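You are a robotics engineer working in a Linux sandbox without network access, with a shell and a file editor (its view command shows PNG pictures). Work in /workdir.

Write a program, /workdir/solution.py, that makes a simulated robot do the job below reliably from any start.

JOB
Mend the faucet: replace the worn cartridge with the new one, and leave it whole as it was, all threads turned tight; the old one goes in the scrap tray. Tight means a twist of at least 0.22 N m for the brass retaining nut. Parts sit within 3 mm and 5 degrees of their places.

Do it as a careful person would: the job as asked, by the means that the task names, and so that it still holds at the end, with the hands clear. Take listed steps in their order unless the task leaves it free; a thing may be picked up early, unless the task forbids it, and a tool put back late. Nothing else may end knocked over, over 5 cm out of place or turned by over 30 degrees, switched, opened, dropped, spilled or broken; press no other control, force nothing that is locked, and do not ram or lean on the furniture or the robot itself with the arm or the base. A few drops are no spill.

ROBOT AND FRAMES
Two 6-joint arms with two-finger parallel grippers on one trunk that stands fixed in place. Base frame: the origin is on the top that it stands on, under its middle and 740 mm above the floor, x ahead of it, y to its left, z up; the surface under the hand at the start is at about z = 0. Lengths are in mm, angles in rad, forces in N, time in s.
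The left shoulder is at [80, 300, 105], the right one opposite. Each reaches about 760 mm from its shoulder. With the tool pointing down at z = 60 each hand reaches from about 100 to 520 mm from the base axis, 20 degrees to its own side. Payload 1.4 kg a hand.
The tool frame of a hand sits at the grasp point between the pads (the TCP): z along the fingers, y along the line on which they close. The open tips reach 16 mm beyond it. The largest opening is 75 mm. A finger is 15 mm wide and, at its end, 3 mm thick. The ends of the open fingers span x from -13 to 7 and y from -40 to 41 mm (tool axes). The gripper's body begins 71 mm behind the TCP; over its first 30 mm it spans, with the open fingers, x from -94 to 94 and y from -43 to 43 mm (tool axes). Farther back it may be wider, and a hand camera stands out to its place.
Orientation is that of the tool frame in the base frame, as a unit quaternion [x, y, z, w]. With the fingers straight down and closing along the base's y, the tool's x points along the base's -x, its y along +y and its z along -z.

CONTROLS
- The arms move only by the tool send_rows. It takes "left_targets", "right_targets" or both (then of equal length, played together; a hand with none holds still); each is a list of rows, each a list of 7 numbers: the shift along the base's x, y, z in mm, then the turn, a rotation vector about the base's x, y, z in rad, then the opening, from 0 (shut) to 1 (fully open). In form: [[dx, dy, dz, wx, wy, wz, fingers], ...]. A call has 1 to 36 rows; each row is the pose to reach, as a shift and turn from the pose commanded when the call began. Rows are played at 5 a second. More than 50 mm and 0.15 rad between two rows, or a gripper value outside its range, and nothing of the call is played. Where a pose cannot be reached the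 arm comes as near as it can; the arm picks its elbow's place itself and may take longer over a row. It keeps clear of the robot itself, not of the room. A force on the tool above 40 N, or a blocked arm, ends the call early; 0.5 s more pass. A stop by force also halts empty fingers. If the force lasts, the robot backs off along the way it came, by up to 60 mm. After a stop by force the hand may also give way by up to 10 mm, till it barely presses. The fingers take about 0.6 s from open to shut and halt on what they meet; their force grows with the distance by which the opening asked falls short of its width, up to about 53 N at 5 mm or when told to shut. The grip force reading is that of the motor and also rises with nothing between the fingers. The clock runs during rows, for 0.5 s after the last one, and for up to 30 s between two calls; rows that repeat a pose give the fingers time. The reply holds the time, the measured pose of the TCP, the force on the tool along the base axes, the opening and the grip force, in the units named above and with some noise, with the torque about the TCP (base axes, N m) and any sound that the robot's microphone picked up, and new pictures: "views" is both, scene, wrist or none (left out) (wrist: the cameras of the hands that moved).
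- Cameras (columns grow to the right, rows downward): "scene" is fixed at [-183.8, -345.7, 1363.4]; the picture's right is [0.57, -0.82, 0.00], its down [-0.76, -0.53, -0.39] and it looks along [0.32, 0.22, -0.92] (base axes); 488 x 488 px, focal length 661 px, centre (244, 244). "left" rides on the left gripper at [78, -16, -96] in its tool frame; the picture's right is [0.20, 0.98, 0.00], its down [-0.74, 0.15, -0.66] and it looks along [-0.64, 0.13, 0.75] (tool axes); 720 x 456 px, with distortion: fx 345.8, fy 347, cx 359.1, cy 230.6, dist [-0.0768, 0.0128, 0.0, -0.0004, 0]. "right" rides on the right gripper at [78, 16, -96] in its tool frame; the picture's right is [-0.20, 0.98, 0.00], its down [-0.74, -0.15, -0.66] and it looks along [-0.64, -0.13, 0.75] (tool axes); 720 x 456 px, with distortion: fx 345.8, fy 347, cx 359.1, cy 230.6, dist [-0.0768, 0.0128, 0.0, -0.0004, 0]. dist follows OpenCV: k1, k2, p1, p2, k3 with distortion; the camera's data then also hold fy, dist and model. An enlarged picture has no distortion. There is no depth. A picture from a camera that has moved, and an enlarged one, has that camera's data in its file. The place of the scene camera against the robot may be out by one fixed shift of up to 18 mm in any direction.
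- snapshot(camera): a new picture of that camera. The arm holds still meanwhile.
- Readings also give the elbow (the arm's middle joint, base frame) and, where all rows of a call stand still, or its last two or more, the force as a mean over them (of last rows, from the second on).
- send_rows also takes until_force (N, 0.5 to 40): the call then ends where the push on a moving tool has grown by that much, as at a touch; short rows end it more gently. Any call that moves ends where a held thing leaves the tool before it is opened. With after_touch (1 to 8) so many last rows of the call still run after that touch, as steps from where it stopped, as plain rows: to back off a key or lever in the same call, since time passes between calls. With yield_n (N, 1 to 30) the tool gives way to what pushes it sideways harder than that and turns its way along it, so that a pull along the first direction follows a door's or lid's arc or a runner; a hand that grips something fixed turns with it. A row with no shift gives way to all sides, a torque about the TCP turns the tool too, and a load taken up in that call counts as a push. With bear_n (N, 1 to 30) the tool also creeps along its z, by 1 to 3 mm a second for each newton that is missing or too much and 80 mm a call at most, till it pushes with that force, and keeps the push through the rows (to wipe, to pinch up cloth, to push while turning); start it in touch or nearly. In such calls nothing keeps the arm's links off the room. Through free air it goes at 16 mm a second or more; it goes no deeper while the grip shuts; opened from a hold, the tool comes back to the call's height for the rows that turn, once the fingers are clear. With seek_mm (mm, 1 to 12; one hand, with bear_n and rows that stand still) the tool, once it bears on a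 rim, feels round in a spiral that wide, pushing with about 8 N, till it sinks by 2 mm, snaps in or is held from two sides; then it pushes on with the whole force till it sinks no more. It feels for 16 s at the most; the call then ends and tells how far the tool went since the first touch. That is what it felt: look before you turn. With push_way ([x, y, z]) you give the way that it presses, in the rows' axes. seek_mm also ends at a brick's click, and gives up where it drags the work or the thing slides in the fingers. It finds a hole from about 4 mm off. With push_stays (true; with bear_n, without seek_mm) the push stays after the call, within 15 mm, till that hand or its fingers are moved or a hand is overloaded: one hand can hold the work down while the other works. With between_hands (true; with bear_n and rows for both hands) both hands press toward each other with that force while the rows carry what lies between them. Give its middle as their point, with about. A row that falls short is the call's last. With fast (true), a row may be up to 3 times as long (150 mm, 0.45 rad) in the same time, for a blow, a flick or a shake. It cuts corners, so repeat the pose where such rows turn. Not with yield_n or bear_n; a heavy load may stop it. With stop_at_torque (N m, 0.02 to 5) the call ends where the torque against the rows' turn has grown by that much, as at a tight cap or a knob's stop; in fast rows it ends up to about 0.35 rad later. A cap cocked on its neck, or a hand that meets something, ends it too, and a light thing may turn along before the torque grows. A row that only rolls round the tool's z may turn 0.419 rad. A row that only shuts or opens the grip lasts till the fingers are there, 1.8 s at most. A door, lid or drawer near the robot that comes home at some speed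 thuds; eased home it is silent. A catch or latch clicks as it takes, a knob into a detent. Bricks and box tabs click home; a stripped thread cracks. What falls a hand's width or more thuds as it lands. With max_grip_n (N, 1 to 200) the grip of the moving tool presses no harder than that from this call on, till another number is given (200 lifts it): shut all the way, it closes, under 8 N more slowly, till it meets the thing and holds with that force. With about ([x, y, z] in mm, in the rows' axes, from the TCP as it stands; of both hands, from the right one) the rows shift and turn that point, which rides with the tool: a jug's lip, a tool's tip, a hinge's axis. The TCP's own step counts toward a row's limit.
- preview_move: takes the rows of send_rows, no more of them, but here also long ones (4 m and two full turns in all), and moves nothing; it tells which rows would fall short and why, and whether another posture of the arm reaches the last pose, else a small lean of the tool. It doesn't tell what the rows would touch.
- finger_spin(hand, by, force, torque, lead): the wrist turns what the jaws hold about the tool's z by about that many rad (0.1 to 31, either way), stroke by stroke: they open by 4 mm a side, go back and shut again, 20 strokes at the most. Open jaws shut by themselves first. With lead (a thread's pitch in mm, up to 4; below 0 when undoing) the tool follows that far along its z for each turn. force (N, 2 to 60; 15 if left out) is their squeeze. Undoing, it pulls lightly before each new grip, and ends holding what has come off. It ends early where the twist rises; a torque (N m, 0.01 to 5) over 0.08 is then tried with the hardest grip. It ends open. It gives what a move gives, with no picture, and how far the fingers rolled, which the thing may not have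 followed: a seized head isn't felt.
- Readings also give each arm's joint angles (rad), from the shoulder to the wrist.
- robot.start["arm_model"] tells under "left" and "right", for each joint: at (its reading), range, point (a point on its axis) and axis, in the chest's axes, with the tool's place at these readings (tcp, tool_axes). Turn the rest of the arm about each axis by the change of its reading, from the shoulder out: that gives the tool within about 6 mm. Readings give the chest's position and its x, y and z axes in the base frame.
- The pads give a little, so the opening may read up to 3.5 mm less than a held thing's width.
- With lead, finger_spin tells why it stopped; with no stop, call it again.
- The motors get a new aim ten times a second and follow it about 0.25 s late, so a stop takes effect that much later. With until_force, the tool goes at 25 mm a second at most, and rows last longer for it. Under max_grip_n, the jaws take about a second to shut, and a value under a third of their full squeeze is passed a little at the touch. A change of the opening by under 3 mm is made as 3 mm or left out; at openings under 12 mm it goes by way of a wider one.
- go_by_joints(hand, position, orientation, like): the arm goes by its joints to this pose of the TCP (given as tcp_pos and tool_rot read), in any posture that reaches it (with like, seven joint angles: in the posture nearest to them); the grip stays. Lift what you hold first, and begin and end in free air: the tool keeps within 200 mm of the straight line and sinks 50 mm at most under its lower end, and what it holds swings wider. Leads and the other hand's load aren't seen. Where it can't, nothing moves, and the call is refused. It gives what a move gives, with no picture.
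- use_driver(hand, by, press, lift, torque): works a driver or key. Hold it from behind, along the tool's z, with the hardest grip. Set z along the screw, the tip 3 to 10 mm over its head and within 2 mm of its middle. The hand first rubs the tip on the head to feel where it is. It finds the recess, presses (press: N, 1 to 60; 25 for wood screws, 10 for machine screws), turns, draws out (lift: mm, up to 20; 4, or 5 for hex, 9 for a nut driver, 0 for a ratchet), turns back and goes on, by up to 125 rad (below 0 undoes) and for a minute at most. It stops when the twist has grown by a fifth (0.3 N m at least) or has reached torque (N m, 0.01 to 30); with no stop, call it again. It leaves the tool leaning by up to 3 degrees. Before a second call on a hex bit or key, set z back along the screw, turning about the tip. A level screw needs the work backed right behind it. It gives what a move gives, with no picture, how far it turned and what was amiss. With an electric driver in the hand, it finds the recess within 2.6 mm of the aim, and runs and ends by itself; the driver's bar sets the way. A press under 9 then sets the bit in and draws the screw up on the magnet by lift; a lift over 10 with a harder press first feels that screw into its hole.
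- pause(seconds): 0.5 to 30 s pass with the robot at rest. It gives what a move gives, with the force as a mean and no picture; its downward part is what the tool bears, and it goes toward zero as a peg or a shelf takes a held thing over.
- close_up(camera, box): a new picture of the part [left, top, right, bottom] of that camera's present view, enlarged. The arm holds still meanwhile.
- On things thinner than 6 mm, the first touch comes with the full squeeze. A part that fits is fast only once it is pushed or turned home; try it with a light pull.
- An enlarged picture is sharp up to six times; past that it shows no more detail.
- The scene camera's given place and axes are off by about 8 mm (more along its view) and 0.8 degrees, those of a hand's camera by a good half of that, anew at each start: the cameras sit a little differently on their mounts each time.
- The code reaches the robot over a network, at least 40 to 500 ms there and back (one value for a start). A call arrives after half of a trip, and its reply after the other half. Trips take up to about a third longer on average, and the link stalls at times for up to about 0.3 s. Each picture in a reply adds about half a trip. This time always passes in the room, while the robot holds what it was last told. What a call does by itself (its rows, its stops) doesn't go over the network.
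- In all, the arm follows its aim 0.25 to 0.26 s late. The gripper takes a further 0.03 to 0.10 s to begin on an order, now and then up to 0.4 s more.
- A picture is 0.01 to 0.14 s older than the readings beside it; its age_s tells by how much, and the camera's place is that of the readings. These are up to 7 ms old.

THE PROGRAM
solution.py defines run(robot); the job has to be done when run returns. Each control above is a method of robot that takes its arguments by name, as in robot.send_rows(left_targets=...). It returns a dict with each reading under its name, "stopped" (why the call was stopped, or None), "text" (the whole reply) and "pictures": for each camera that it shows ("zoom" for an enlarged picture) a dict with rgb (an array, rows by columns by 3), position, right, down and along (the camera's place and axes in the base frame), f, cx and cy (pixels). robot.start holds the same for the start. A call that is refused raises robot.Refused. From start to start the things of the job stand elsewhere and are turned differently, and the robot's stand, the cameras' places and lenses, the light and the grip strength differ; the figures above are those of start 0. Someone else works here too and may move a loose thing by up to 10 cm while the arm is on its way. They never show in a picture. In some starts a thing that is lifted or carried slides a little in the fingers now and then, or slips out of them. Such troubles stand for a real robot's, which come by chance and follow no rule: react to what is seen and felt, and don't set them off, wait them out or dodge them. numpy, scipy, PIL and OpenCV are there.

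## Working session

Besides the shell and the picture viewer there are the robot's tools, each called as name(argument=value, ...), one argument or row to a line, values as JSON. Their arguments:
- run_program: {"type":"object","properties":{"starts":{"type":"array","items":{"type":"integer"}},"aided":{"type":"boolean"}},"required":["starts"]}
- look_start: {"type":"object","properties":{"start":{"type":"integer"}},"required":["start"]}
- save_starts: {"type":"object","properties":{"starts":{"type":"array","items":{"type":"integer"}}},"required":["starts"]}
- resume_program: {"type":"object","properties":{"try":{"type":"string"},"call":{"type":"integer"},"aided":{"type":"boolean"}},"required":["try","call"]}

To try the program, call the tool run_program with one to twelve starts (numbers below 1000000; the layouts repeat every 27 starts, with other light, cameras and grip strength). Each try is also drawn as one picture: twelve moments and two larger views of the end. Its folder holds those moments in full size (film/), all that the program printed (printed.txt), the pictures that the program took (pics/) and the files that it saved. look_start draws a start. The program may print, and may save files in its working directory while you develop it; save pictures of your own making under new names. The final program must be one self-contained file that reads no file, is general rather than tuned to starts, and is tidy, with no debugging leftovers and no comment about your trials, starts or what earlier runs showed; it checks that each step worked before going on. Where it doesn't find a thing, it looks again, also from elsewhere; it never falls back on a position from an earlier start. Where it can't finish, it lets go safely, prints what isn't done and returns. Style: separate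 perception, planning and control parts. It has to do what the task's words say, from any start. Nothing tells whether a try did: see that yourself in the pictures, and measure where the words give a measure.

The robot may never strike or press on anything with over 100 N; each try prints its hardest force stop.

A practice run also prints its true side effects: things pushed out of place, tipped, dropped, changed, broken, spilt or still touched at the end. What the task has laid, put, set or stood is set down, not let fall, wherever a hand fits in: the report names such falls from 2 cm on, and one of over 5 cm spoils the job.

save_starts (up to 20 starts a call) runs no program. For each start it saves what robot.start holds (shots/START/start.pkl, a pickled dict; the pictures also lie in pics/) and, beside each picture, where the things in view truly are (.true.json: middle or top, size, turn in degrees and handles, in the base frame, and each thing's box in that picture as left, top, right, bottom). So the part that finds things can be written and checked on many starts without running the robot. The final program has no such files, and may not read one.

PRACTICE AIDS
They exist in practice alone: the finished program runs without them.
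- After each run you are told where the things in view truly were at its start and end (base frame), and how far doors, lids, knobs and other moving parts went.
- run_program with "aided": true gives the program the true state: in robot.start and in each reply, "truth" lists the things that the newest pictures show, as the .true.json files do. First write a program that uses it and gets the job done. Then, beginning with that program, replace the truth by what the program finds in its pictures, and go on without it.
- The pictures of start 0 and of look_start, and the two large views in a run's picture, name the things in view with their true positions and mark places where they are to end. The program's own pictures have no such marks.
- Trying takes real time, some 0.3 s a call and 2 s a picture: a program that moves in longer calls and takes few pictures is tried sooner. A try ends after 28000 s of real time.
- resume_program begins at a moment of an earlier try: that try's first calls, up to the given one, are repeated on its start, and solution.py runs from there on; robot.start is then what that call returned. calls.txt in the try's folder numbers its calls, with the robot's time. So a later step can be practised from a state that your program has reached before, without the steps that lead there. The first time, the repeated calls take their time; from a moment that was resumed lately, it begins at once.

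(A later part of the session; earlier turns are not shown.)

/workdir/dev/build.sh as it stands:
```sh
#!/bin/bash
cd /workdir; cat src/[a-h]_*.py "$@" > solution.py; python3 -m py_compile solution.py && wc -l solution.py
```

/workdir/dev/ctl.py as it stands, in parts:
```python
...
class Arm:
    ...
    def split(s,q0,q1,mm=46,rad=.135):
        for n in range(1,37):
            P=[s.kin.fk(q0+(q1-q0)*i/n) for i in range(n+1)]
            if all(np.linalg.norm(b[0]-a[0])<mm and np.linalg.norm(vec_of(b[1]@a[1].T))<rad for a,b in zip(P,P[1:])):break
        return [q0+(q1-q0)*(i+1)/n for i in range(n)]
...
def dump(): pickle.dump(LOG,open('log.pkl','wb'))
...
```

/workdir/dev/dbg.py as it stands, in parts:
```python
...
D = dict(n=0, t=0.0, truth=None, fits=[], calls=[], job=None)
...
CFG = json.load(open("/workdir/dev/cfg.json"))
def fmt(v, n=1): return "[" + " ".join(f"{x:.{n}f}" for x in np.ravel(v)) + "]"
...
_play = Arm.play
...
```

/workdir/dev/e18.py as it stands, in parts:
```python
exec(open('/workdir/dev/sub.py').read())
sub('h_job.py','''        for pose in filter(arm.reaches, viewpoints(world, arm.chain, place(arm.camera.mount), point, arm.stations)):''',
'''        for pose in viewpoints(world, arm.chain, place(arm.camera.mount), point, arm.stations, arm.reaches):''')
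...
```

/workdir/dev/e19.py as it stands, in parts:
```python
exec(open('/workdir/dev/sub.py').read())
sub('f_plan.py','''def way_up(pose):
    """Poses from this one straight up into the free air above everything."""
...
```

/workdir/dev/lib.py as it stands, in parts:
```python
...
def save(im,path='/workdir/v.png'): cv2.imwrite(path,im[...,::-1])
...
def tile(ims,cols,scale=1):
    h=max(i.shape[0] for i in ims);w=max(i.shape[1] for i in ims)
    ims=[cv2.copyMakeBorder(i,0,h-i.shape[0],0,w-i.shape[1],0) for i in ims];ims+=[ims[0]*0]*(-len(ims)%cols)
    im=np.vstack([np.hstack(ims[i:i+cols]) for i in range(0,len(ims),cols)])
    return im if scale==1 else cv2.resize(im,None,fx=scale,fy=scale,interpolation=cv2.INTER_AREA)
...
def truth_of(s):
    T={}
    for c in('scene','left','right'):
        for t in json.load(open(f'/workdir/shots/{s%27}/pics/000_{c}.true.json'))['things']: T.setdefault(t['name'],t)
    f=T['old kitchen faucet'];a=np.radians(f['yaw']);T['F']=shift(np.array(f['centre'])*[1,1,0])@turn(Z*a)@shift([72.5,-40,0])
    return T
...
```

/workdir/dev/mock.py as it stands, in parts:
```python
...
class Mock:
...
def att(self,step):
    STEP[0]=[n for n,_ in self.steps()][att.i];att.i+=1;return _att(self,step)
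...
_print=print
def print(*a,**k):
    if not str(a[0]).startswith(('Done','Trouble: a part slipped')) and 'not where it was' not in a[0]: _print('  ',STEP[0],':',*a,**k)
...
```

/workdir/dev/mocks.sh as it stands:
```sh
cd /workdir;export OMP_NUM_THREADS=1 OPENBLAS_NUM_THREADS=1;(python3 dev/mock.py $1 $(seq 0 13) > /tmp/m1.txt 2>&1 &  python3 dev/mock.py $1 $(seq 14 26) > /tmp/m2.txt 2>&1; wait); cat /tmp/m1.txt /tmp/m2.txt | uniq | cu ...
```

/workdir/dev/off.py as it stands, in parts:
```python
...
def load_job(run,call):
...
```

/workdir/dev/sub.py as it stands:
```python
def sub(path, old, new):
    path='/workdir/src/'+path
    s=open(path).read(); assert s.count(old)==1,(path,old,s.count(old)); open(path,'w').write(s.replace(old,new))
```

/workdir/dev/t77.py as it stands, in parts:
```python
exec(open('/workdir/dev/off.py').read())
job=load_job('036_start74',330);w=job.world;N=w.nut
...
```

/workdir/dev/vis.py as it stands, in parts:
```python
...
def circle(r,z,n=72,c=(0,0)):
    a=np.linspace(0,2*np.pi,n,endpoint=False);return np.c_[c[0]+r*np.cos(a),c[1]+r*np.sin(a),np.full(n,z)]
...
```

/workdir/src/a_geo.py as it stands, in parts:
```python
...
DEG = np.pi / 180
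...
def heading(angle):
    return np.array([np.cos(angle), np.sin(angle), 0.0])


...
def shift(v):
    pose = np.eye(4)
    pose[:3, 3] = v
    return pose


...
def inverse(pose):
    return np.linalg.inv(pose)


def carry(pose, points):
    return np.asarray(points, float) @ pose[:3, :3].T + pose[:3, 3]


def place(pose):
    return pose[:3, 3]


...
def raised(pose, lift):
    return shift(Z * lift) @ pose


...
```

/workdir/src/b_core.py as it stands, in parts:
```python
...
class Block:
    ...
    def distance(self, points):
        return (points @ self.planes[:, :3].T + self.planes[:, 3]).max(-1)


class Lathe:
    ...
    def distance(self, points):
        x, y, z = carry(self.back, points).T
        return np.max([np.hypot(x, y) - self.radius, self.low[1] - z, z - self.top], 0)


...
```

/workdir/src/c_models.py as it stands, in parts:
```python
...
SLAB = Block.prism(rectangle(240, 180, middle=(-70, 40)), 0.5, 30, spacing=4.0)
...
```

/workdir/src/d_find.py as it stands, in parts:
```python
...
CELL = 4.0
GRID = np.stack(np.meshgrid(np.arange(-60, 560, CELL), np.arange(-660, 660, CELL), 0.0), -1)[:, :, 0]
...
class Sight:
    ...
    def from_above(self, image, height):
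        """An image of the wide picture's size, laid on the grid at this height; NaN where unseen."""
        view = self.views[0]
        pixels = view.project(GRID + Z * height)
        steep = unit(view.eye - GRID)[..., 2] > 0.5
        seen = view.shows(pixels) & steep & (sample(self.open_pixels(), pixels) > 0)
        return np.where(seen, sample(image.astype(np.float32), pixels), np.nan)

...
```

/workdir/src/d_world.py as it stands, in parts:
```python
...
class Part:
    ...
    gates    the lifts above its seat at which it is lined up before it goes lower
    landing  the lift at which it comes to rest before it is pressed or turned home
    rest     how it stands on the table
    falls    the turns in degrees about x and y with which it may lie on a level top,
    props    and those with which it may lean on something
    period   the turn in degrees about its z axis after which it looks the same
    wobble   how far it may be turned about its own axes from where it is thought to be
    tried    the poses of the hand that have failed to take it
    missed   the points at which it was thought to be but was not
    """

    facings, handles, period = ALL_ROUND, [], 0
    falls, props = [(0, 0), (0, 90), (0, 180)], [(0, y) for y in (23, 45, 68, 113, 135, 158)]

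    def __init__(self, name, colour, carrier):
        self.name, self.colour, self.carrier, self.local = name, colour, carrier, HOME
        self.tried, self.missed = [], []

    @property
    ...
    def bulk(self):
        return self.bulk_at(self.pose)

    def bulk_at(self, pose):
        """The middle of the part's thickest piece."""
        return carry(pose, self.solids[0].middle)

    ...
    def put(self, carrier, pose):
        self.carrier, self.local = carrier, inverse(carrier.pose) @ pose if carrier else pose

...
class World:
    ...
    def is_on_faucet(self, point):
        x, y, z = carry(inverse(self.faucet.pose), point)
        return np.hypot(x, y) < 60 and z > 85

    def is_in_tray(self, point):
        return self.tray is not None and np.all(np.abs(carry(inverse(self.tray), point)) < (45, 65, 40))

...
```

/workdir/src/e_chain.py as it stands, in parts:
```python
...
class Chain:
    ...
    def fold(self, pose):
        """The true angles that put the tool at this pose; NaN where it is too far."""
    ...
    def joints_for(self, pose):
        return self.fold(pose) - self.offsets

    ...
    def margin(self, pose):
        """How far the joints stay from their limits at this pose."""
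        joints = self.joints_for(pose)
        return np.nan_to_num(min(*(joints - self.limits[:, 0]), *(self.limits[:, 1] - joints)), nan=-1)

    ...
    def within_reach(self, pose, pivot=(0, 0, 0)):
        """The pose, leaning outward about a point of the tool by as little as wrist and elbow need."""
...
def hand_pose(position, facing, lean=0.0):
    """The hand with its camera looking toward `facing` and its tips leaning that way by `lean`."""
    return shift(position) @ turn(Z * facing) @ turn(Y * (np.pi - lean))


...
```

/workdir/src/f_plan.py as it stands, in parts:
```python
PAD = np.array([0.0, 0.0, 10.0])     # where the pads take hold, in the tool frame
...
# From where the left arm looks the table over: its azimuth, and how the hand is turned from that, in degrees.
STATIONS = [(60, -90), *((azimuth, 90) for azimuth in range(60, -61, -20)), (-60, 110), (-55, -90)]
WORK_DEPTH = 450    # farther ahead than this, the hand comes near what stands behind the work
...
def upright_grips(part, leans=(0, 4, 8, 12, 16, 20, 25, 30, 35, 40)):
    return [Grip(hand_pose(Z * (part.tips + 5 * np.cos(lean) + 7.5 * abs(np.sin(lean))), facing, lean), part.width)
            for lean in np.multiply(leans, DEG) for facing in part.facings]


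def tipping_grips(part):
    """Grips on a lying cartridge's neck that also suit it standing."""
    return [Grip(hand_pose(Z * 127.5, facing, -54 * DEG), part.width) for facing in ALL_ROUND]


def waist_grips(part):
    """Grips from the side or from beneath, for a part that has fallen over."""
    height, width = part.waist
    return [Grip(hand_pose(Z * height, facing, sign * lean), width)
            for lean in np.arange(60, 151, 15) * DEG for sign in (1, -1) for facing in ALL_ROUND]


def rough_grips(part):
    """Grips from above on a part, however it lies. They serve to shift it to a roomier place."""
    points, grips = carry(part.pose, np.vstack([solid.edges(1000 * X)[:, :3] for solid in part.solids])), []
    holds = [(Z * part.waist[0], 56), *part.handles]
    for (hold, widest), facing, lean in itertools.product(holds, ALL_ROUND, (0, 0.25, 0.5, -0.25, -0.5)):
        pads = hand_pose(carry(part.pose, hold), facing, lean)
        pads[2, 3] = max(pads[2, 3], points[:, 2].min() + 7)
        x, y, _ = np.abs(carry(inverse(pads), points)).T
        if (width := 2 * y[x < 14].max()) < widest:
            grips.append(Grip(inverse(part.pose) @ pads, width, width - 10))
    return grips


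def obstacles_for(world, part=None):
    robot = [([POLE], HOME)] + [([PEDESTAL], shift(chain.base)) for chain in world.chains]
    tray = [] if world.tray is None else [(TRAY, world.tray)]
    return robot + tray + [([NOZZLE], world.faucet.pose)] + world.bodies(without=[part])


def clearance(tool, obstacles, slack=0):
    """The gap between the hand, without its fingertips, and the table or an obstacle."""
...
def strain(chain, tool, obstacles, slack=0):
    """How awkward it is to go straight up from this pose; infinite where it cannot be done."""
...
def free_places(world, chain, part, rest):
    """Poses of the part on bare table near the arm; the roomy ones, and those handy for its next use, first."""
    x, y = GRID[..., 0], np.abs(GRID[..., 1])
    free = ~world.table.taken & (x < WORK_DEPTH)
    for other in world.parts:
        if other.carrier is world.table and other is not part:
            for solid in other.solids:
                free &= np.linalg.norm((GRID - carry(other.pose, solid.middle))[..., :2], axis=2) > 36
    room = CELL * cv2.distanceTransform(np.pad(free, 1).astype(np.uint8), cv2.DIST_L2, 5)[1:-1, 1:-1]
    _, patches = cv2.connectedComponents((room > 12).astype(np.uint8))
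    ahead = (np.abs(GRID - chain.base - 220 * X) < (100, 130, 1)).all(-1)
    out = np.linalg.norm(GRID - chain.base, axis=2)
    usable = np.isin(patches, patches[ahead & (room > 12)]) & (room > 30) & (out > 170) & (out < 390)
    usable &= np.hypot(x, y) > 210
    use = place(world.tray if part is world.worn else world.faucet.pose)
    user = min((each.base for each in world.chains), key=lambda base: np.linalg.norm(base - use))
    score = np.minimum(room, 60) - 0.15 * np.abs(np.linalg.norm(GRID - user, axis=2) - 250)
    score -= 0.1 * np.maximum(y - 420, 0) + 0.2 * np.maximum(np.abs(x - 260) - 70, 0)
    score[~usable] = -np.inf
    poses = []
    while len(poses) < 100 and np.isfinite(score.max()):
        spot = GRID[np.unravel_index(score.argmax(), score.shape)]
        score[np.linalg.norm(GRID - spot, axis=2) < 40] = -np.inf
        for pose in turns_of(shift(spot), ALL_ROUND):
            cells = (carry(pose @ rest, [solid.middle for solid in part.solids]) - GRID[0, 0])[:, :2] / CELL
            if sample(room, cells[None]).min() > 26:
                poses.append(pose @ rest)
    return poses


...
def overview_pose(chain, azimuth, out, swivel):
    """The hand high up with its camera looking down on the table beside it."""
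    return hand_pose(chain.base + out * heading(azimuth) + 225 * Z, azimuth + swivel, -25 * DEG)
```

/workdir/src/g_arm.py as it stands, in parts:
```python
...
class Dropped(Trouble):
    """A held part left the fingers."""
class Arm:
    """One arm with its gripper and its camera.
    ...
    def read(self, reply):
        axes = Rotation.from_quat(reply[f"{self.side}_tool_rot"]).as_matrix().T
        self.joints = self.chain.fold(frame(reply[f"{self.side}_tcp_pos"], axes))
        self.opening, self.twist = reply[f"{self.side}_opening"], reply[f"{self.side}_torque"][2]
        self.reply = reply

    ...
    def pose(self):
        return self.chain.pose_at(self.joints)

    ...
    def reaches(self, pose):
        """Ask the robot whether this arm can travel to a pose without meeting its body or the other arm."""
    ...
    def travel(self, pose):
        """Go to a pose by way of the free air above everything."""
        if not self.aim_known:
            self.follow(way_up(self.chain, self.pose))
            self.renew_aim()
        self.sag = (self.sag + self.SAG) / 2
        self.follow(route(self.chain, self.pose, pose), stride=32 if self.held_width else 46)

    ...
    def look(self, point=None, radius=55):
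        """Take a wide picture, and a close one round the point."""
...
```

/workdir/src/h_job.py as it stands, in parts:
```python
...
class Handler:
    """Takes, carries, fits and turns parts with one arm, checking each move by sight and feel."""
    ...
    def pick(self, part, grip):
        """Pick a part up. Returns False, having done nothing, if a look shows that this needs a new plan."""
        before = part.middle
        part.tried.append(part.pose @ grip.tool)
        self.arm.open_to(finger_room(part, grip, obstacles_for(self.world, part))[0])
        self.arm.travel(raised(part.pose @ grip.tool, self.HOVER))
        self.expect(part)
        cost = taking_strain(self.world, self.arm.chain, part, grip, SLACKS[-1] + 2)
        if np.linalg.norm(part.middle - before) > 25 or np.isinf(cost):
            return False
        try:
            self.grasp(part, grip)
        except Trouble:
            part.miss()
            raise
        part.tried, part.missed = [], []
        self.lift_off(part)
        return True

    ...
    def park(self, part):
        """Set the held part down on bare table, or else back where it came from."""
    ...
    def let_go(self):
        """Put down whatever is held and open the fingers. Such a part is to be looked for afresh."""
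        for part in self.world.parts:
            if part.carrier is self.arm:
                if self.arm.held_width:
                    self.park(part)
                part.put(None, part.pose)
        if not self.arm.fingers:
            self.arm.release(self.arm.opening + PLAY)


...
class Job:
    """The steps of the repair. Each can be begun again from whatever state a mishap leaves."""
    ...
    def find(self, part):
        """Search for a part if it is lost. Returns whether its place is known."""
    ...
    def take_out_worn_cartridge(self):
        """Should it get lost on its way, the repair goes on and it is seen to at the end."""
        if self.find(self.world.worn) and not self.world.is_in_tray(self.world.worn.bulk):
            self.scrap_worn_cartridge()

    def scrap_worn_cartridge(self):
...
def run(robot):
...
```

```bash
cd /workdir; cat > dev/t85.py <<'EOF'
import sys
exec(open('/workdir/dev/mock.py').read().split("if __name__")[0])
M=Mock(22,200);att.i=0;G=[]
_pm=plan_move
def plan_move(w,p,g,b):
    m=_pm(w,p,g,b)
    if not m:
        _print(p.bulk.round(),p.pose[:3,2].round(2),place(w.faucet.pose),place(w.tray))
        obs=obstacles_for(w,p);res=[]
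        for name,gr in(('tip',tipping_grips(p)),('waist',waist_grips(p)),('rough',rough_grips(p))):
            for g in gr:
                t=p.pose@g.tool;lean=np.arccos(np.clip(-t[2,2],-1,1))
                if lean>1 or abs(t[2,1])>.2: continue
                for c in w.chains:
                    mg=min(c.margin(t),c.margin(raised(t,30)))
                    if mg>-.1: res.append((round(min(clearance(x,obs) for x in(t,raised(t,30)))),name,round(c.base[1]),round(mg,2),round(lean/DEG),c.joints_for(t)))
        for r in sorted(res,key=lambda r:-r[0])[:14]: _print(r)
        os._exit(0)
    return m
run(M)
EOF
python3 -u dev/t85.py
```

```text
[115. 190.  17.] [-0.23  0.97  0.  ] [225.38 -15.96   0.  ] [329. 415.   0.]
(-12, 'rough', -300, np.float64(0.1), 14, array([ 1.45,  0.87,  0.95,  1.16,  1.38, -0.89]))
(-13, 'rough', -300, np.float64(0.17), 29, array([ 1.38,  0.7 ,  1.29,  0.86,  1.16, -0.92]))
(-13, 'rough', -300, np.float64(-0.0), 29, array([1.22, 0.61, 1.59, 0.7 , 1.12, 2.06]))
(-13, 'rough', 300, np.float64(0.21), 29, array([0.96, 0.22, 2.21, 1.21, 1.49, 0.15]))
(-14, 'rough', -300, np.float64(-0.04), 14, array([1.3 , 0.67, 1.38, 0.96, 1.35, 2.1 ]))
(-14, 'rough', 300, np.float64(0.32), 14, array([ 0.99, -0.04,  2.35,  1.08,  1.52,  0.2 ]))
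(-15, 'rough', 300, np.float64(0.32), 14, array([ 1.09, -0.03,  2.34,  1.09,  1.56,  0.04]))
(-16, 'rough', 300, np.float64(0.34), 29, array([ 0.82, -0.82,  2.71,  0.97,  1.15, -0.96]))
(-20, 'rough', 300, np.float64(0.2), 29, array([1.09, 0.24, 2.19, 1.21, 1.55, 0.03]))
(-21, 'rough', -300, np.float64(0.1), 14, array([ 1.45,  0.85,  0.98,  1.1 ,  1.42, -0.63]))
(-21, 'rough', 300, np.float64(0.43), 14, array([ 1.12, -0.62,  2.62,  0.95,  1.41, -0.7 ]))
(-22, 'rough', 300, np.float64(-0.08), 0, array([ 0.83, -0.69,  2.67,  1.17,  1.57,  2.14]))
(-22, 'rough', 300, np.float64(0.25), 0, array([ 1.3 , -0.36,  2.51,  0.99,  1.57, -0.54]))
(-23, 'waist', -300, np.float64(0.09), 15, array([ 1.46,  0.82,  1.05,  1.02,  1.49, -0.34]))
```

```bash
cd /workdir; cat > dev/e20.py <<'EOF'
exec(open('/workdir/dev/sub.py').read())
sub('f_plan.py','(0, 0.25, 0.5, -0.25, -0.5)','(0, 0.25, 0.5, -0.25, -0.5, -0.7)')
sub('h_job.py','''        """Should it get lost on its way, the repair goes on and it is seen to at the end."""
        if self.find(self.world.worn) and not self.world.is_in_tray(self.world.worn.bulk):
            self.scrap_worn_cartridge()
''','''        """Should it get lost or out of reach on its way, the repair goes on and it is seen to at the end."""
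        world, worn = self.world, self.world.worn
        if self.find(worn) and not world.is_in_tray(worn.bulk):
            if world.is_on_faucet(worn.bulk) or len(worn.missed) < 4:
                self.scrap_worn_cartridge()
''')
EOF
python3 dev/e20.py; python3 dev/mock.py 200 22 | cut -c1-300; bash dev/build.sh dev/dbg.py; ls runs/037_start101
```

```text
   take the worn cartridge out : Trouble: the worn cartridge is out of reach.
   take the worn cartridge out : Trouble: the worn cartridge is out of reach.
   take the worn cartridge out : Trouble: the worn cartridge is out of reach.
   take the worn cartridge out : Trouble: the worn cartridge is out of reach.
   see the worn cartridge in the tray : Trouble: the worn cartridge is out of reach.
   see the worn cartridge in the tray : Trouble: the worn cartridge is out of reach.
   see the worn cartridge in the tray : Trouble: the worn cartridge is out of reach.
   see the worn cartridge in the tray : Trouble: the worn cartridge is out of reach.
   see the worn cartridge in the tray : Trouble: the worn cartridge is out of reach.
   see the worn cartridge in the tray : Trouble: the worn cartridge is out of reach.
   see the worn cartridge in the tray : Trouble: the worn cartridge is out of reach.
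   see the worn cartridge in the tray : Trouble: the worn cartridge is out of reach.
   see the worn cartridge in the tray : Trouble: the worn cartridge is out of reach.
   see the worn cartridge in the tray : Trouble: the worn cartridge is out of reach.
   see the worn cartridge in the tray : Stopped: the worn cartridge is out of reach. Not done: see the worn cartridge in the tray.
22 FAIL 21s t=931 22.6 461 232 rl12 (290,-390) rd8 (236,-476) (332,-480) lw12 <worn90@115,190,0> rn8 rn8 rd8 rl12
2328 solution.py
calls.txt
film
film.png
pics
printed.txt
solution.py
```

run_program(
  starts=[101],
  aided=true,
)

```text
start 101: the program ran to its end; ended at 784 s after 450 calls; force stops 0; side effects: none; picture: runs/041_start101/film.png
truly, at the start (base frame, mm): old kitchen faucet middle [231.0, -10.0, 64.0], turned -65.0 degrees; new cartridge middle [310.0, -289.0, 17.0], turned 180.0 degrees; chrome dome middle [226.0, -93.0, 129.0], turned -65.0 degrees; faucet lever middle [195.0, -107.0, 155.0], turned -65.0 degrees; faucet scrap top [319.0, 285.0, 4.0], turned -98.0 degrees; scrap tray middle [319.0, 285.0, 15.0], turned -98.0 degrees; spare part board middle [334.0, -398.0, 8.0], turned -93.0 degrees; leaflet middle [542.0, 15.0, 133.0], turned -86.0 degrees; work light cord middle [819.0, -436.0, 52.0]
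truly, at the end (base frame, mm): old kitchen faucet middle [231.0, -10.0, 64.0], turned -65.0 degrees; chrome dome middle [226.0, -93.0, 129.0], turned -64.0 degrees; faucet lever middle [195.0, -107.0, 155.0], turned -65.0 degrees; worn cartridge middle [315.0, 278.0, 42.0], turned -10.0 degrees; faucet scrap top [319.0, 285.0, 4.0], turned -98.0 degrees; spare part board middle [334.0, -398.0, 8.0], turned -93.0 degrees; scrap tray middle [319.0, 285.0, 15.0], turned -98.0 degrees
10/10 troubles 1 tests 0 bugs 0 t=784 real 3145
```

```bash
cd /workdir; grep -n "Trouble\|BARRED\|pick \|set_down\|identify\|!" runs/041_start101/log.txt | grep -v heard | cut -c1-230
```

```text
45:75 t=144     identify [71, 74] [314 -309 18] 0.70 [314 -283 12] tilt 85 T [310.0, -289.0, 17.0] yaw 180.0 tilt 90 z [0.0, 34.0]
47:76 t=144   pick right new cartridge lean 54 at [314 -283 12] tilt 85
57:85 t=166   set_down new cartridge [280 -196 31]
68:97 t=181   pick right lever lean 12 at [233 -90 162] tilt 0
79:106 t=199   set_down lever [227 -482 15]
90:118 t=214   pick right dome lean 4 at [233 -92 129] tilt 0
100:126 t=230   set_down dome [232 -324 14]
138:184 t=341   set_down nut [144 -536 5]
150:198 t=364   pick left worn cartridge lean 16 at [231 -93 126] tilt 0
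164:213 t=394   set_down worn cartridge [324 284 35]
176:226 t=412   pick right new cartridge lean 8 at [279 -186 47] tilt 10
205:256 t=458     ! send_rows stopped in row 19 (right hand): the torque grew by the amount asked; the commanded pose is now the measured one
228:278 t=484   pick right nut lean 4 at [143 -536 16] tilt 0
233:281 t=490 Trouble: the nut is not where it was.
239:291 t=508     identify [287, 290] [104 -533 18] 0.82 [90 -538 18] tilt 2 T [96.0, -534.0, 11.0] yaw 74.0 tilt 0 z [0.0, 22.0]
241:292 t=508   pick right nut lean 4 at [90 -538 18] tilt 2
305:374 t=678     ! send_rows stopped in row 7 (right hand): the torque grew by the amount asked; the commanded pose is now the measured one
315:383 t=683   pick right dome lean 4 at [232 -325 15] tilt 0
356:419 t=736   pick right lever lean 12 at [223 -477 23] tilt 11
```

```bash
cd /workdir; sed -n 1,199p src/d_find.py; cat dev/off.py
```

```text
# ----------------------------------------------------------------------------
# Finding things with the hand cameras
# ----------------------------------------------------------------------------

ROUGH = [25, 25, 12, 0.06, 0.06, 0.08]
# Colours: redness and blueness against the table's, and how far a pixel may be from that.
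CHROME, BRASS, BLUE, BROWN = (-0.13, 0.18, 0.19), (0.09, -0.36, 0.2), (-0.38, 0.56, 0.33), (0.06, -0.02, 0.13)
CELL = 4.0
GRID = np.stack(np.meshgrid(np.arange(-60, 560, CELL), np.arange(-660, 660, CELL), 0.0), -1)[:, :, 0]


class HandCamera:
    """Where a camera sits on its hand: as given, and as its view of the fingers shows."""

    def __init__(self, chain, picture, tool):
        self.chain = chain
        self.given = self.mount = inverse(tool) @ View(picture).given
        self.table_colour = np.zeros(2)

    def calibrate(self, sights):
        views = [sight.pictures[0] for sight in sights]
        for view in views:
            view.pose = self.given
        pose, share = locate(fingers(sights[0].opening), [HOME], views, 16, 16, [10] * 3 + [0.007] * 3)
        if share < 0.5:
            raise Trouble("a hand's camera does not show its fingers")
        self.mount = inverse(pose) @ self.given
        near = (GRID[..., 0] > 120) & (GRID[..., 0] < 400) & (np.abs(GRID[..., 1] - self.chain.base[1]) < 180)
        self.table_colour = np.array([np.nanmedian([sight.from_above(chroma(sight.pictures[0])[..., k], 0)[near]
                                                    for sight in sights]) for k in (0, 1)])


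class Sight:
    """What a hand's camera sees from one posture: a wide picture, and perhaps a close one."""

    LOAD = Block.prism(rectangle(70, 40), -30, 65)      # the room that a held part may take up

    def __init__(self, camera, picture, opening, loaded=False):
        self.camera, self.opening, self.loaded, self.pictures = camera, opening, loaded, [View(picture)]
        self.joints = camera.chain.fold(self.pictures[0].given @ inverse(camera.given))

    @property
    def tool(self):
        return self.camera.chain.pose_at(self.joints)

    @property
    def views(self):
        """The pictures, placed by all that is known of the arm by now."""
        fix = self.tool @ self.camera.mount @ inverse(self.pictures[0].given)
        for view in self.pictures:
            view.pose = fix @ view.given
        return self.pictures

    @property
    def hand(self):
        return [*fingers(self.opening), HOUSING], self.tool

    @property
    def middle(self):
        """The point of the table in the middle of what the fingers leave free."""
        view = self.views[0]
        return view.at_height(view.size * (0.5, 0.25), 0)

    def open_pixels(self):
        """Mask of the wide picture without the gripper."""
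        view = self.views[0]
        mask = np.ones(view.rgb.shape[:2], np.uint8)
        for solid in fingers(self.opening) + [self.LOAD] * self.loaded:
            outline = cv2.convexHull(view.project(carry(self.tool, solid.corners)).astype(np.int32))
            cv2.fillConvexPoly(mask, outline, 0)
        mask[int(0.75 * len(mask)):] = 0
        return cv2.erode(mask, np.ones((21, 21), np.uint8))

    def from_above(self, image, height):
        """An image of the wide picture's size, laid on the grid at this height; NaN where unseen."""
        view = self.views[0]
        pixels = view.project(GRID + Z * height)
        steep = unit(view.eye - GRID)[..., 2] > 0.5
        seen = view.shows(pixels) & steep & (sample(self.open_pixels(), pixels) > 0)
        return np.where(seen, sample(image.astype(np.float32), pixels), np.nan)

    def shows(self, point):
        view = self.views[0]
        return view.shows(view.project(point)) and not hidden_by([([HOUSING], self.tool)], point[None], view.eye)[0]

    def tint(self):
        """Redness and blueness of the wide picture, against the table's colour."""
        return chroma(self.pictures[0]) - self.camera.table_colour

    def coloured(self, colour):
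        return np.linalg.norm(self.tint() - colour[:2], axis=2) < colour[2]

    def colour_share(self, colour, solids, pose, others):
        """How much of what the wide picture shows of the solids has this colour."""
        view = self.views[0]
        pixels = view.project(carry(pose, visible_marks(solids, pose, view.eye, [self.hand, *others])[:, :3]))
        inside = np.zeros(view.rgb.shape[:2], np.uint8)
        if len(pixels):
            cv2.fillConvexPoly(inside, cv2.convexHull(pixels.astype(np.int32)), 1)
        return inside[self.coloured(colour)].sum() / max(inside.sum(), 50)

    def locate(self, solids, guesses, reach, depth, spread, others=(), tries=3):
        return locate(solids, guesses, self.views, reach, depth, spread, [self.hand, *others], tries)


def chroma(view):
    return view.log[..., ::2] - view.log[..., 1:2]


def mean_of(maps, unseen):
    seen = np.isfinite(maps).sum(0)
    return np.where(seen > 0, np.nansum(maps, 0) / np.maximum(seen, 1), unseen)


def grid_pose(row, column, yaw):
    return shift(GRID[row, column]) @ turn(Z * yaw)


def match_rectangle(evidence, width, length):
    """Middle and yaw of the rectangle that best fits a grid of evidence from -1 to 1."""
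    offsets = np.stack(np.meshgrid(*[np.arange(-180, 181, CELL)] * 2, 0.0), -1)[:, :, 0]
    best = (-np.inf, None)
    for yaw in np.arange(0, 180, 5) * DEG:
        beyond = (np.abs(carry(turn(-Z * yaw), offsets)[..., :2]) - (width / 2, length / 2)).max(-1)
        kernel = np.select([beyond < 0, beyond < 20], [1.0, -1.0])
        score = cv2.filter2D(evidence, -1, kernel, borderType=cv2.BORDER_CONSTANT)
        if score.max() > best[0]:
            best = score.max(), grid_pose(*np.unravel_index(score.argmax(), score.shape), yaw)
    return best[1]


def dark_and_grey(sight):
    view = sight.pictures[0]
    light = view.log[..., 0]
    bright = np.percentile(light[sight.open_pixels() > 0], 90)
    return (light < bright - 0.45) & (sight.tint() @ (-1, 1) > 0.17)


def find_faucet(sights, solids):
    """The faucet, found by its dark slab: (pose, share of outline found, sight)."""
    slabs = [2 * sight.from_above(dark_and_grey(sight), 30) - 1 for sight in sights]
    middle = match_rectangle(mean_of(slabs, -0.3), 240, 180)
    fits = [(None, 0.0, None)]
    for yaws in ((0, 180), (90, 270), (20, 200, -20, 160), (70, 250, 110, 290)):
        for slab in turns_of(middle, np.array(yaws) * DEG):
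            guesses = [pose @ shift(-SLAB.middle * (1, 1, 0)) for pose in turns_of(slab, np.arange(-8, 9, 4) * DEG)]
            fits += [(*sight.locate(solids, guesses, 48, 24, ROUGH, tries=4), sight)
                     for sight in sights if sight.shows(carry(guesses[2], Z * 100))]
        if best_of(fits)[1] > 0.6:
            break
    return best_of(fits)


def find_tray(sights):
    """The pose of the red tray, or None."""
    red = mean_of([2 * sight.from_above(sight.tint() @ (1, 0.5) > 0.28, 20) - 1 for sight in sights], 0.0)
    tray = match_rectangle(red, 110, 150)
    inside = np.all(np.abs(carry(inverse(tray), GRID)[..., :2]) < (50, 70), -1)
    return tray if np.mean(red[inside]) > 0.4 else None


def coloured_cells(sight, colour):
    return sight.from_above(sight.coloured(colour), 0) > 0.5


def changed_cells(sight, earlier):
    """The grid cells that look different than in an earlier sight from the same posture."""
    now, then = (np.dstack([each.from_above(each.pictures[0].log[..., k], 0) for k in range(3)])
                 for each in (sight, earlier))
    now -= np.nanmedian(now - then, axis=(0, 1))
    above = now - cv2.dilate(np.nan_to_num(then, nan=np.inf), None)
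    below = cv2.erode(np.nan_to_num(then, nan=-np.inf), None) - now
    return np.maximum(above, below).max(2) > 0.14


def spots_in(cells):
    """The middles of part-sized patches of grid cells."""
    density, spots = cv2.GaussianBlur(cells.astype(np.float32), (0, 0), 10 / CELL), []
    while density.max() > 0.25:
        spots.append(GRID[np.unravel_index(density.argmax(), density.shape)])
        density[np.linalg.norm(GRID - spots[-1], axis=2) < 36] = 0
    return spots


def busy_pixels(sight):
    """Long sharp edges, and colours other than the table's."""
    view = sight.pictures[0]
    smooth = cv2.GaussianBlur(view.log.mean(2), (0, 0), 0.7)
    slopes = [(1500 * cv2.Sobel(smooth, -1, *d, scale=1 / 8)).astype(np.int16) for d in ((1, 0), (0, 1))]
    _, labels, stats, _ = cv2.connectedComponentsWithStats(cv2.Canny(*slopes, 28, 60, L2gradient=True))
    edges = (labels > 0) & (stats[:, 2:4].max(1) > 18)[labels]
    return cv2.dilate((edges | (np.linalg.norm(sight.tint(), axis=2) > 0.22)).astype(np.uint8), np.ones((15, 15)))


def clutter(sights):
    """The grid cells that are not bare table, or that none of the sights shows."""
    return mean_of([sight.from_above(busy_pixels(sight), 5) for sight in sights], 1.0) > 0.55
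"""offline helpers: rebuild a Job from a run's state dump"""
exec(open('/workdir/dev/lib.py').read())
class FakeRobot:
    def __init__(s,st): s.start=st
def load_job(run,call):
    states=sorted((int(f.split('_')[-1][:-4]),f) for f in glob.glob(f'/workdir/runs/{run}/state_*.pkl'))
    n,path=[e for e in states if e[0]<=call][-1]
    S=pickle.load(open(path,'rb'));stations=pickle.load(open(f'/workdir/runs/{run}/stations.pkl','rb'))
    job=Job(FakeRobot(dict(start(0),**S['start'])));w=job.world
    for a,s,st in zip(job.arms,S['arms'],stations):
        a.chain.offsets=s.pop('offsets');vars(a.camera).update(s.pop('cam'));vars(a).update(s)
        a.stations=[Sight(a.camera,p,o) for p,o in st]
    vars(w.faucet).update(S['faucet']);w.table.taken,w.tray=S['taken'],S['tray']
    for p,(i,l) in zip(w.parts,S['parts']): p.carrier,p.local=[w.faucet,w.table,*job.arms,None][i],l
    return job
def sight_at(job,P,L,n,loaded=False):
    side='left' if 'left' in P[n] else 'right';arm=job.arms[side=='left']
    r=[c[2] for c in L['calls'] if c[0]<=n and side+'_opening' in c[2]][-1]
    s=Sight(arm.camera,picture(P[n]),r[side+'_opening'],loaded)
    if n+1 in P and 'zoom' in P[n+1]: s.pictures.append(View(picture(P[n+1])))
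    return s
```

```bash
cd /workdir; rm -f v.png; cat > dev/t86.py <<'EOF'
exec(open('/workdir/dev/off.py').read())
import re
job=load_job('041_start101',200);w=job.world
seen=[np.any([np.isfinite(s.from_above(s.pictures[0].log[...,0],0)) for s in a.stations],0) for a in job.arms]
top=np.nanmedian([np.dstack([s.from_above(s.pictures[0].rgb[...,k],0) for k in range(3)]) for a in job.arms for s in a.stations],0)
im=cv2.resize(np.nan_to_num(top).astype(np.uint8),None,fx=3,fy=3)
N=w.nut;grips=upright_grips(N,(0,12,25,40,-15,-28))
for p in w.parts: p.put(None,p.pose)
def px(p): return tuple((((p-GRID[0,0])[:2]/CELL+.5)*3).astype(int).tolist())
for x in range(-40,500,30):
    for y in range(-630,631,30):
        N.put(w.table,shift([x,y,0])@N.rest);ok=[]
        for lim in (-1.55,-2.1):
            for c in w.chains: c.limits[0,0]=lim
            obs=obstacles_for(w,N)
            ok.append(any(np.isfinite(strain(c,N.pose@g.tool,obs,9)) for c in w.chains if abs(c.base[1]-y)<520 for g in grips))
            if ok[0]: break
        cv2.circle(im,px(np.array([x,y,0.])),3,(0,255,0) if ok[0] else (255,255,0) if ok[1] else (255,0,0),-1)
for f in glob.glob('runs/03[2-6]*/log.txt'):
    for m in re.finditer(r'set_down (?:lever|dome|nut|new cartridge) \[(\S+) (\S+)',open(f).read()): cv2.circle(im,px(np.array([float(m[1]),float(m[2]),0])),2,(0,0,255),-1)
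save(np.ascontiguousarray(im.transpose(1,0,2)[::-1,::-1]))
EOF
python3 dev/t86.py 2>&1 | tail -3
```

```text
/workdir/dev/t86.py:5: RuntimeWarning: All-NaN slice encountered
  top=np.nanmedian([np.dstack([s.from_above(s.pictures[0].rgb[...,k],0) for k in range(3)]) for a in job.arms for s in a.stations],0)
```

View /workdir/v.png

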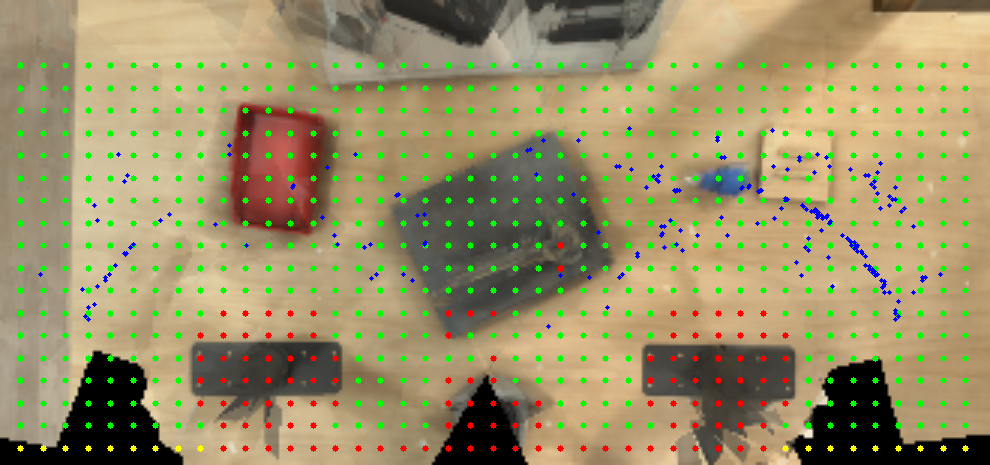

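```bash
cd /workdir; rm -f v.png; cat > dev/t87.py <<'EOF'
import sys
exec(open('/workdir/dev/mock.py').read().split("if __name__")[0])
M=Mock(20,0);arms=[Arm(M,s) for s in('right','left')];ims=[]
base=STATIONS[1:]
for extra in ([(60,-90)],[(80,-90)],[(90,-90)],[(60,-90),(95,-90)]):
    seen=np.zeros(GRID.shape[:2])
    for a in arms:
        for az,sw in a.sense*np.array(extra+base)*DEG:
            p=a.chain.within_reach(overview_pose(a.chain,az,240,sw),PAD);M.q[a.side]=a.chain.fold(p);a.opening=75
            s=a.look();seen+=np.isfinite(s.from_above(s.pictures[0].log[...,0],0))
        _print(extra,a.chain.joints_for(a.chain.within_reach(overview_pose(a.chain,*(a.sense*np.array(extra[-1])*DEG)[[0]],240,a.sense*extra[-1][1]*DEG),PAD)))
    ims.append(cv2.resize(np.dstack([np.clip(seen*50+40*(seen>0),0,255).astype(np.uint8)]*3).transpose(1,0,2)[::-1,::-1].copy(),None,fx=1.5,fy=1.5))
save(tile(ims,2))
EOF
python3 dev/t87.py
```

```text
[(60, -90)] [-0.62 -0.2   1.71  1.5   1.97 -1.1 ]
[(60, -90)] [-0.62 -0.2   1.71  1.5   1.96 -1.1 ]
[(80, -90)] [-0.97 -0.2   1.71  1.5   1.97 -1.1 ]
[(80, -90)] [-0.97 -0.2   1.71  1.5   1.96 -1.1 ]
[(90, -90)] [-1.14 -0.2   1.71  1.5   1.97 -1.1 ]
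[(90, -90)] [-1.14 -0.2   1.71  1.5   1.96 -1.1 ]
[(60, -90), (95, -90)] [-1.23 -0.2   1.71  1.5   1.97 -1.1 ]
[(60, -90), (95, -90)] [-1.23 -0.2   1.71  1.5   1.96 -1.1 ]
```

View /workdir/v.png

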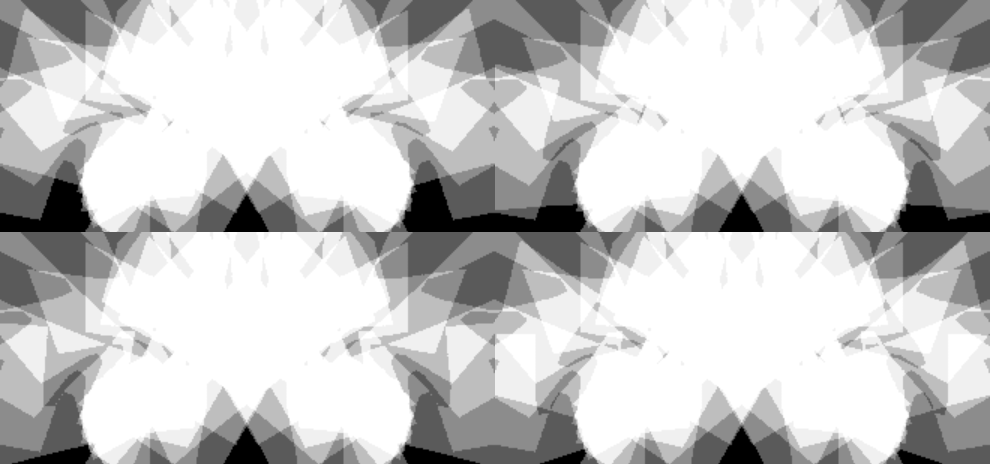

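```bash
cd /workdir; cat > dev/e21.py <<'EOF'
exec(open('/workdir/dev/sub.py').read())
sub('f_plan.py','STATIONS = [(60, -90),','STATIONS = [(80, -90),')
sub('f_plan.py','    usable &= np.hypot(x, y) > 210\n','    usable &= (np.hypot(x, y) > 210) & (x > 130)\n')
sub('d_world.py','''    missed   the points at which it was thought to be but was not
''','''    missed   the points at which it was thought to be but was not
    fell     whether it got to where it is by slipping from a hand
''')
sub('d_world.py','self.tried, self.missed = [], []','self.tried, self.missed, self.fell = [], [], False')
sub('h_job.py','part.tried, part.missed = [], []','part.tried, part.missed, part.fell = [], [], False')
sub('h_job.py','''                if self.arm.held_width:
                    self.park(part)
''','''                part.fell = not self.arm.held_width
                if not part.fell:
                    self.park(part)
''')
sub('h_job.py','''        if self.find(worn) and not world.is_in_tray(worn.bulk):
            if world''','''        if self.find(worn) and (worn.fell or not world.is_in_tray(worn.bulk)):
            if world''')
EOF
python3 dev/e21.py; cat > dev/x6.py <<'EOF'


# ---- deliberate drops near an arm's foot and over the tray
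_set_down, _fit, _scrap = Handler.set_down, Handler.fit, Job.take_out_worn_cartridge
def mode():
    if "mode" not in D:
        f = place(D["job"].world.faucet.steady); D["mode"] = min(CFG["modes"], key=lambda m: np.hypot(m[0] - f[0], m[1] - f[1]))[2]; print("MODE", D["mode"])
    return D["mode"]
def let_slip(s, part, pose):
    D["slipped"] = True; s.travel(pose); print("  TESTDROP", part.name, fmt(place(s.pose), 0))
    s.held_width, s.fingers = 0.0, 1.0; _play(s, [s.aim] * 4); s.fingers = 0.0; _play(s, [s.aim])
    raise Dropped("a part was let slip")
def near_base(h, part):
    s, obs = h.arm, obstacles_for(h.world, part)
    for az in D["rng"].permutation(np.arange(-50, 51, 10)) * DEG:
        p = s.chain.base + D["rng"].uniform(118, 135) * heading(az)
        if SLAB.distance(carry(inverse(h.world.faucet.pose), p + 15 * Z)) < 45: continue
        if any(np.linalg.norm((o.bulk - p)[:2]) < 70 for o in h.world.parts if o is not part): continue
        for rel in (-50, 50, -30, 30, -70, 70):
            for lean in (-15, -28):
                pose = hand_pose(p + Z * (85 if isinstance(part, Cartridge) else 45), az + rel * DEG, lean * DEG)
                if np.isfinite(strain(s.chain, pose, obs, 9)) and s.reaches(pose): let_slip(s, part, pose)
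def set_down(h, part, goal):
    if not D.get("slipped"):
        if mode() in ("leave", "reset"):
            if part is h.world.worn and h.world.is_in_tray(part.bulk_at(goal)): let_slip(h.arm, part, raised(goal @ inverse(part.local), 90))
        elif part.name == mode(): near_base(h, part)
    return _set_down(h, part, goal)
def fit(h, part, yaw):
    if not D.get("slipped") and part.name == mode(): near_base(h, part)
    return _fit(h, part, yaw)
def take_out(job):
    if mode() == "leave": job.world.worn.fell = False
    _scrap(job)
Handler.set_down, Handler.fit, Job.take_out_worn_cartridge = set_down, fit, take_out
EOF
python3 - <<'EOF'
exec(open('/workdir/dev/lib.py').read())
modes=['leave','reset','reset','reset','nut','nut','dome','dome','lever','lever','new cartridge','worn cartridge']
starts=[54+k for k in (1,3,6,8,20,10,12,14,16,18,22,24)]
M=[[*place(truth_of(n)['F'])[:2].round().tolist(),m] for n,m in zip(starts,modes)]
print(starts,M,min(np.hypot(a[0]-b[0],a[1]-b[1]) for a in M for b in M if a is not b))
json.dump(dict(modes=M),open('/workdir/dev/cfg.json','w'))
EOF
cat dev/build.sh; bash dev/mocks.sh 2 420 > /tmp/mock.out; grep -c " OK " /tmp/mock.out; grep -v " OK " /tmp/mock.out | grep -v "not to be seen on the faucet" | head
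```

```text
[55, 57, 60, 62, 74, 64, 66, 68, 70, 72, 76, 78] [[148.0, 75.0, 'leave'], [237.0, -115.0, 'reset'], [156.0, -62.0, 'reset'], [204.0, 35.0, 'reset'], [225.0, -93.0, 'nut'], [301.0, -148.0, 'nut'], [229.0, -43.0, 'dome'], [239.0, 10.0, 'dome'], [172.0, -33.0, 'lever'], [131.0, 58.0, 'lever'], [225.0, -16.0, 'new cartridge'], [182.0, -162.0, 'worn cartridge']] 24.041630560342615
#!/bin/bash
cd /workdir; cat src/[a-h]_*.py "$@" > solution.py; python3 -m py_compile solution.py && wc -l solution.py
27
```

```bash
cd /workdir; cp -r src bak/src_042; bash dev/build.sh dev/dbg.py dev/x6.py
```

```text
2365 solution.py
```

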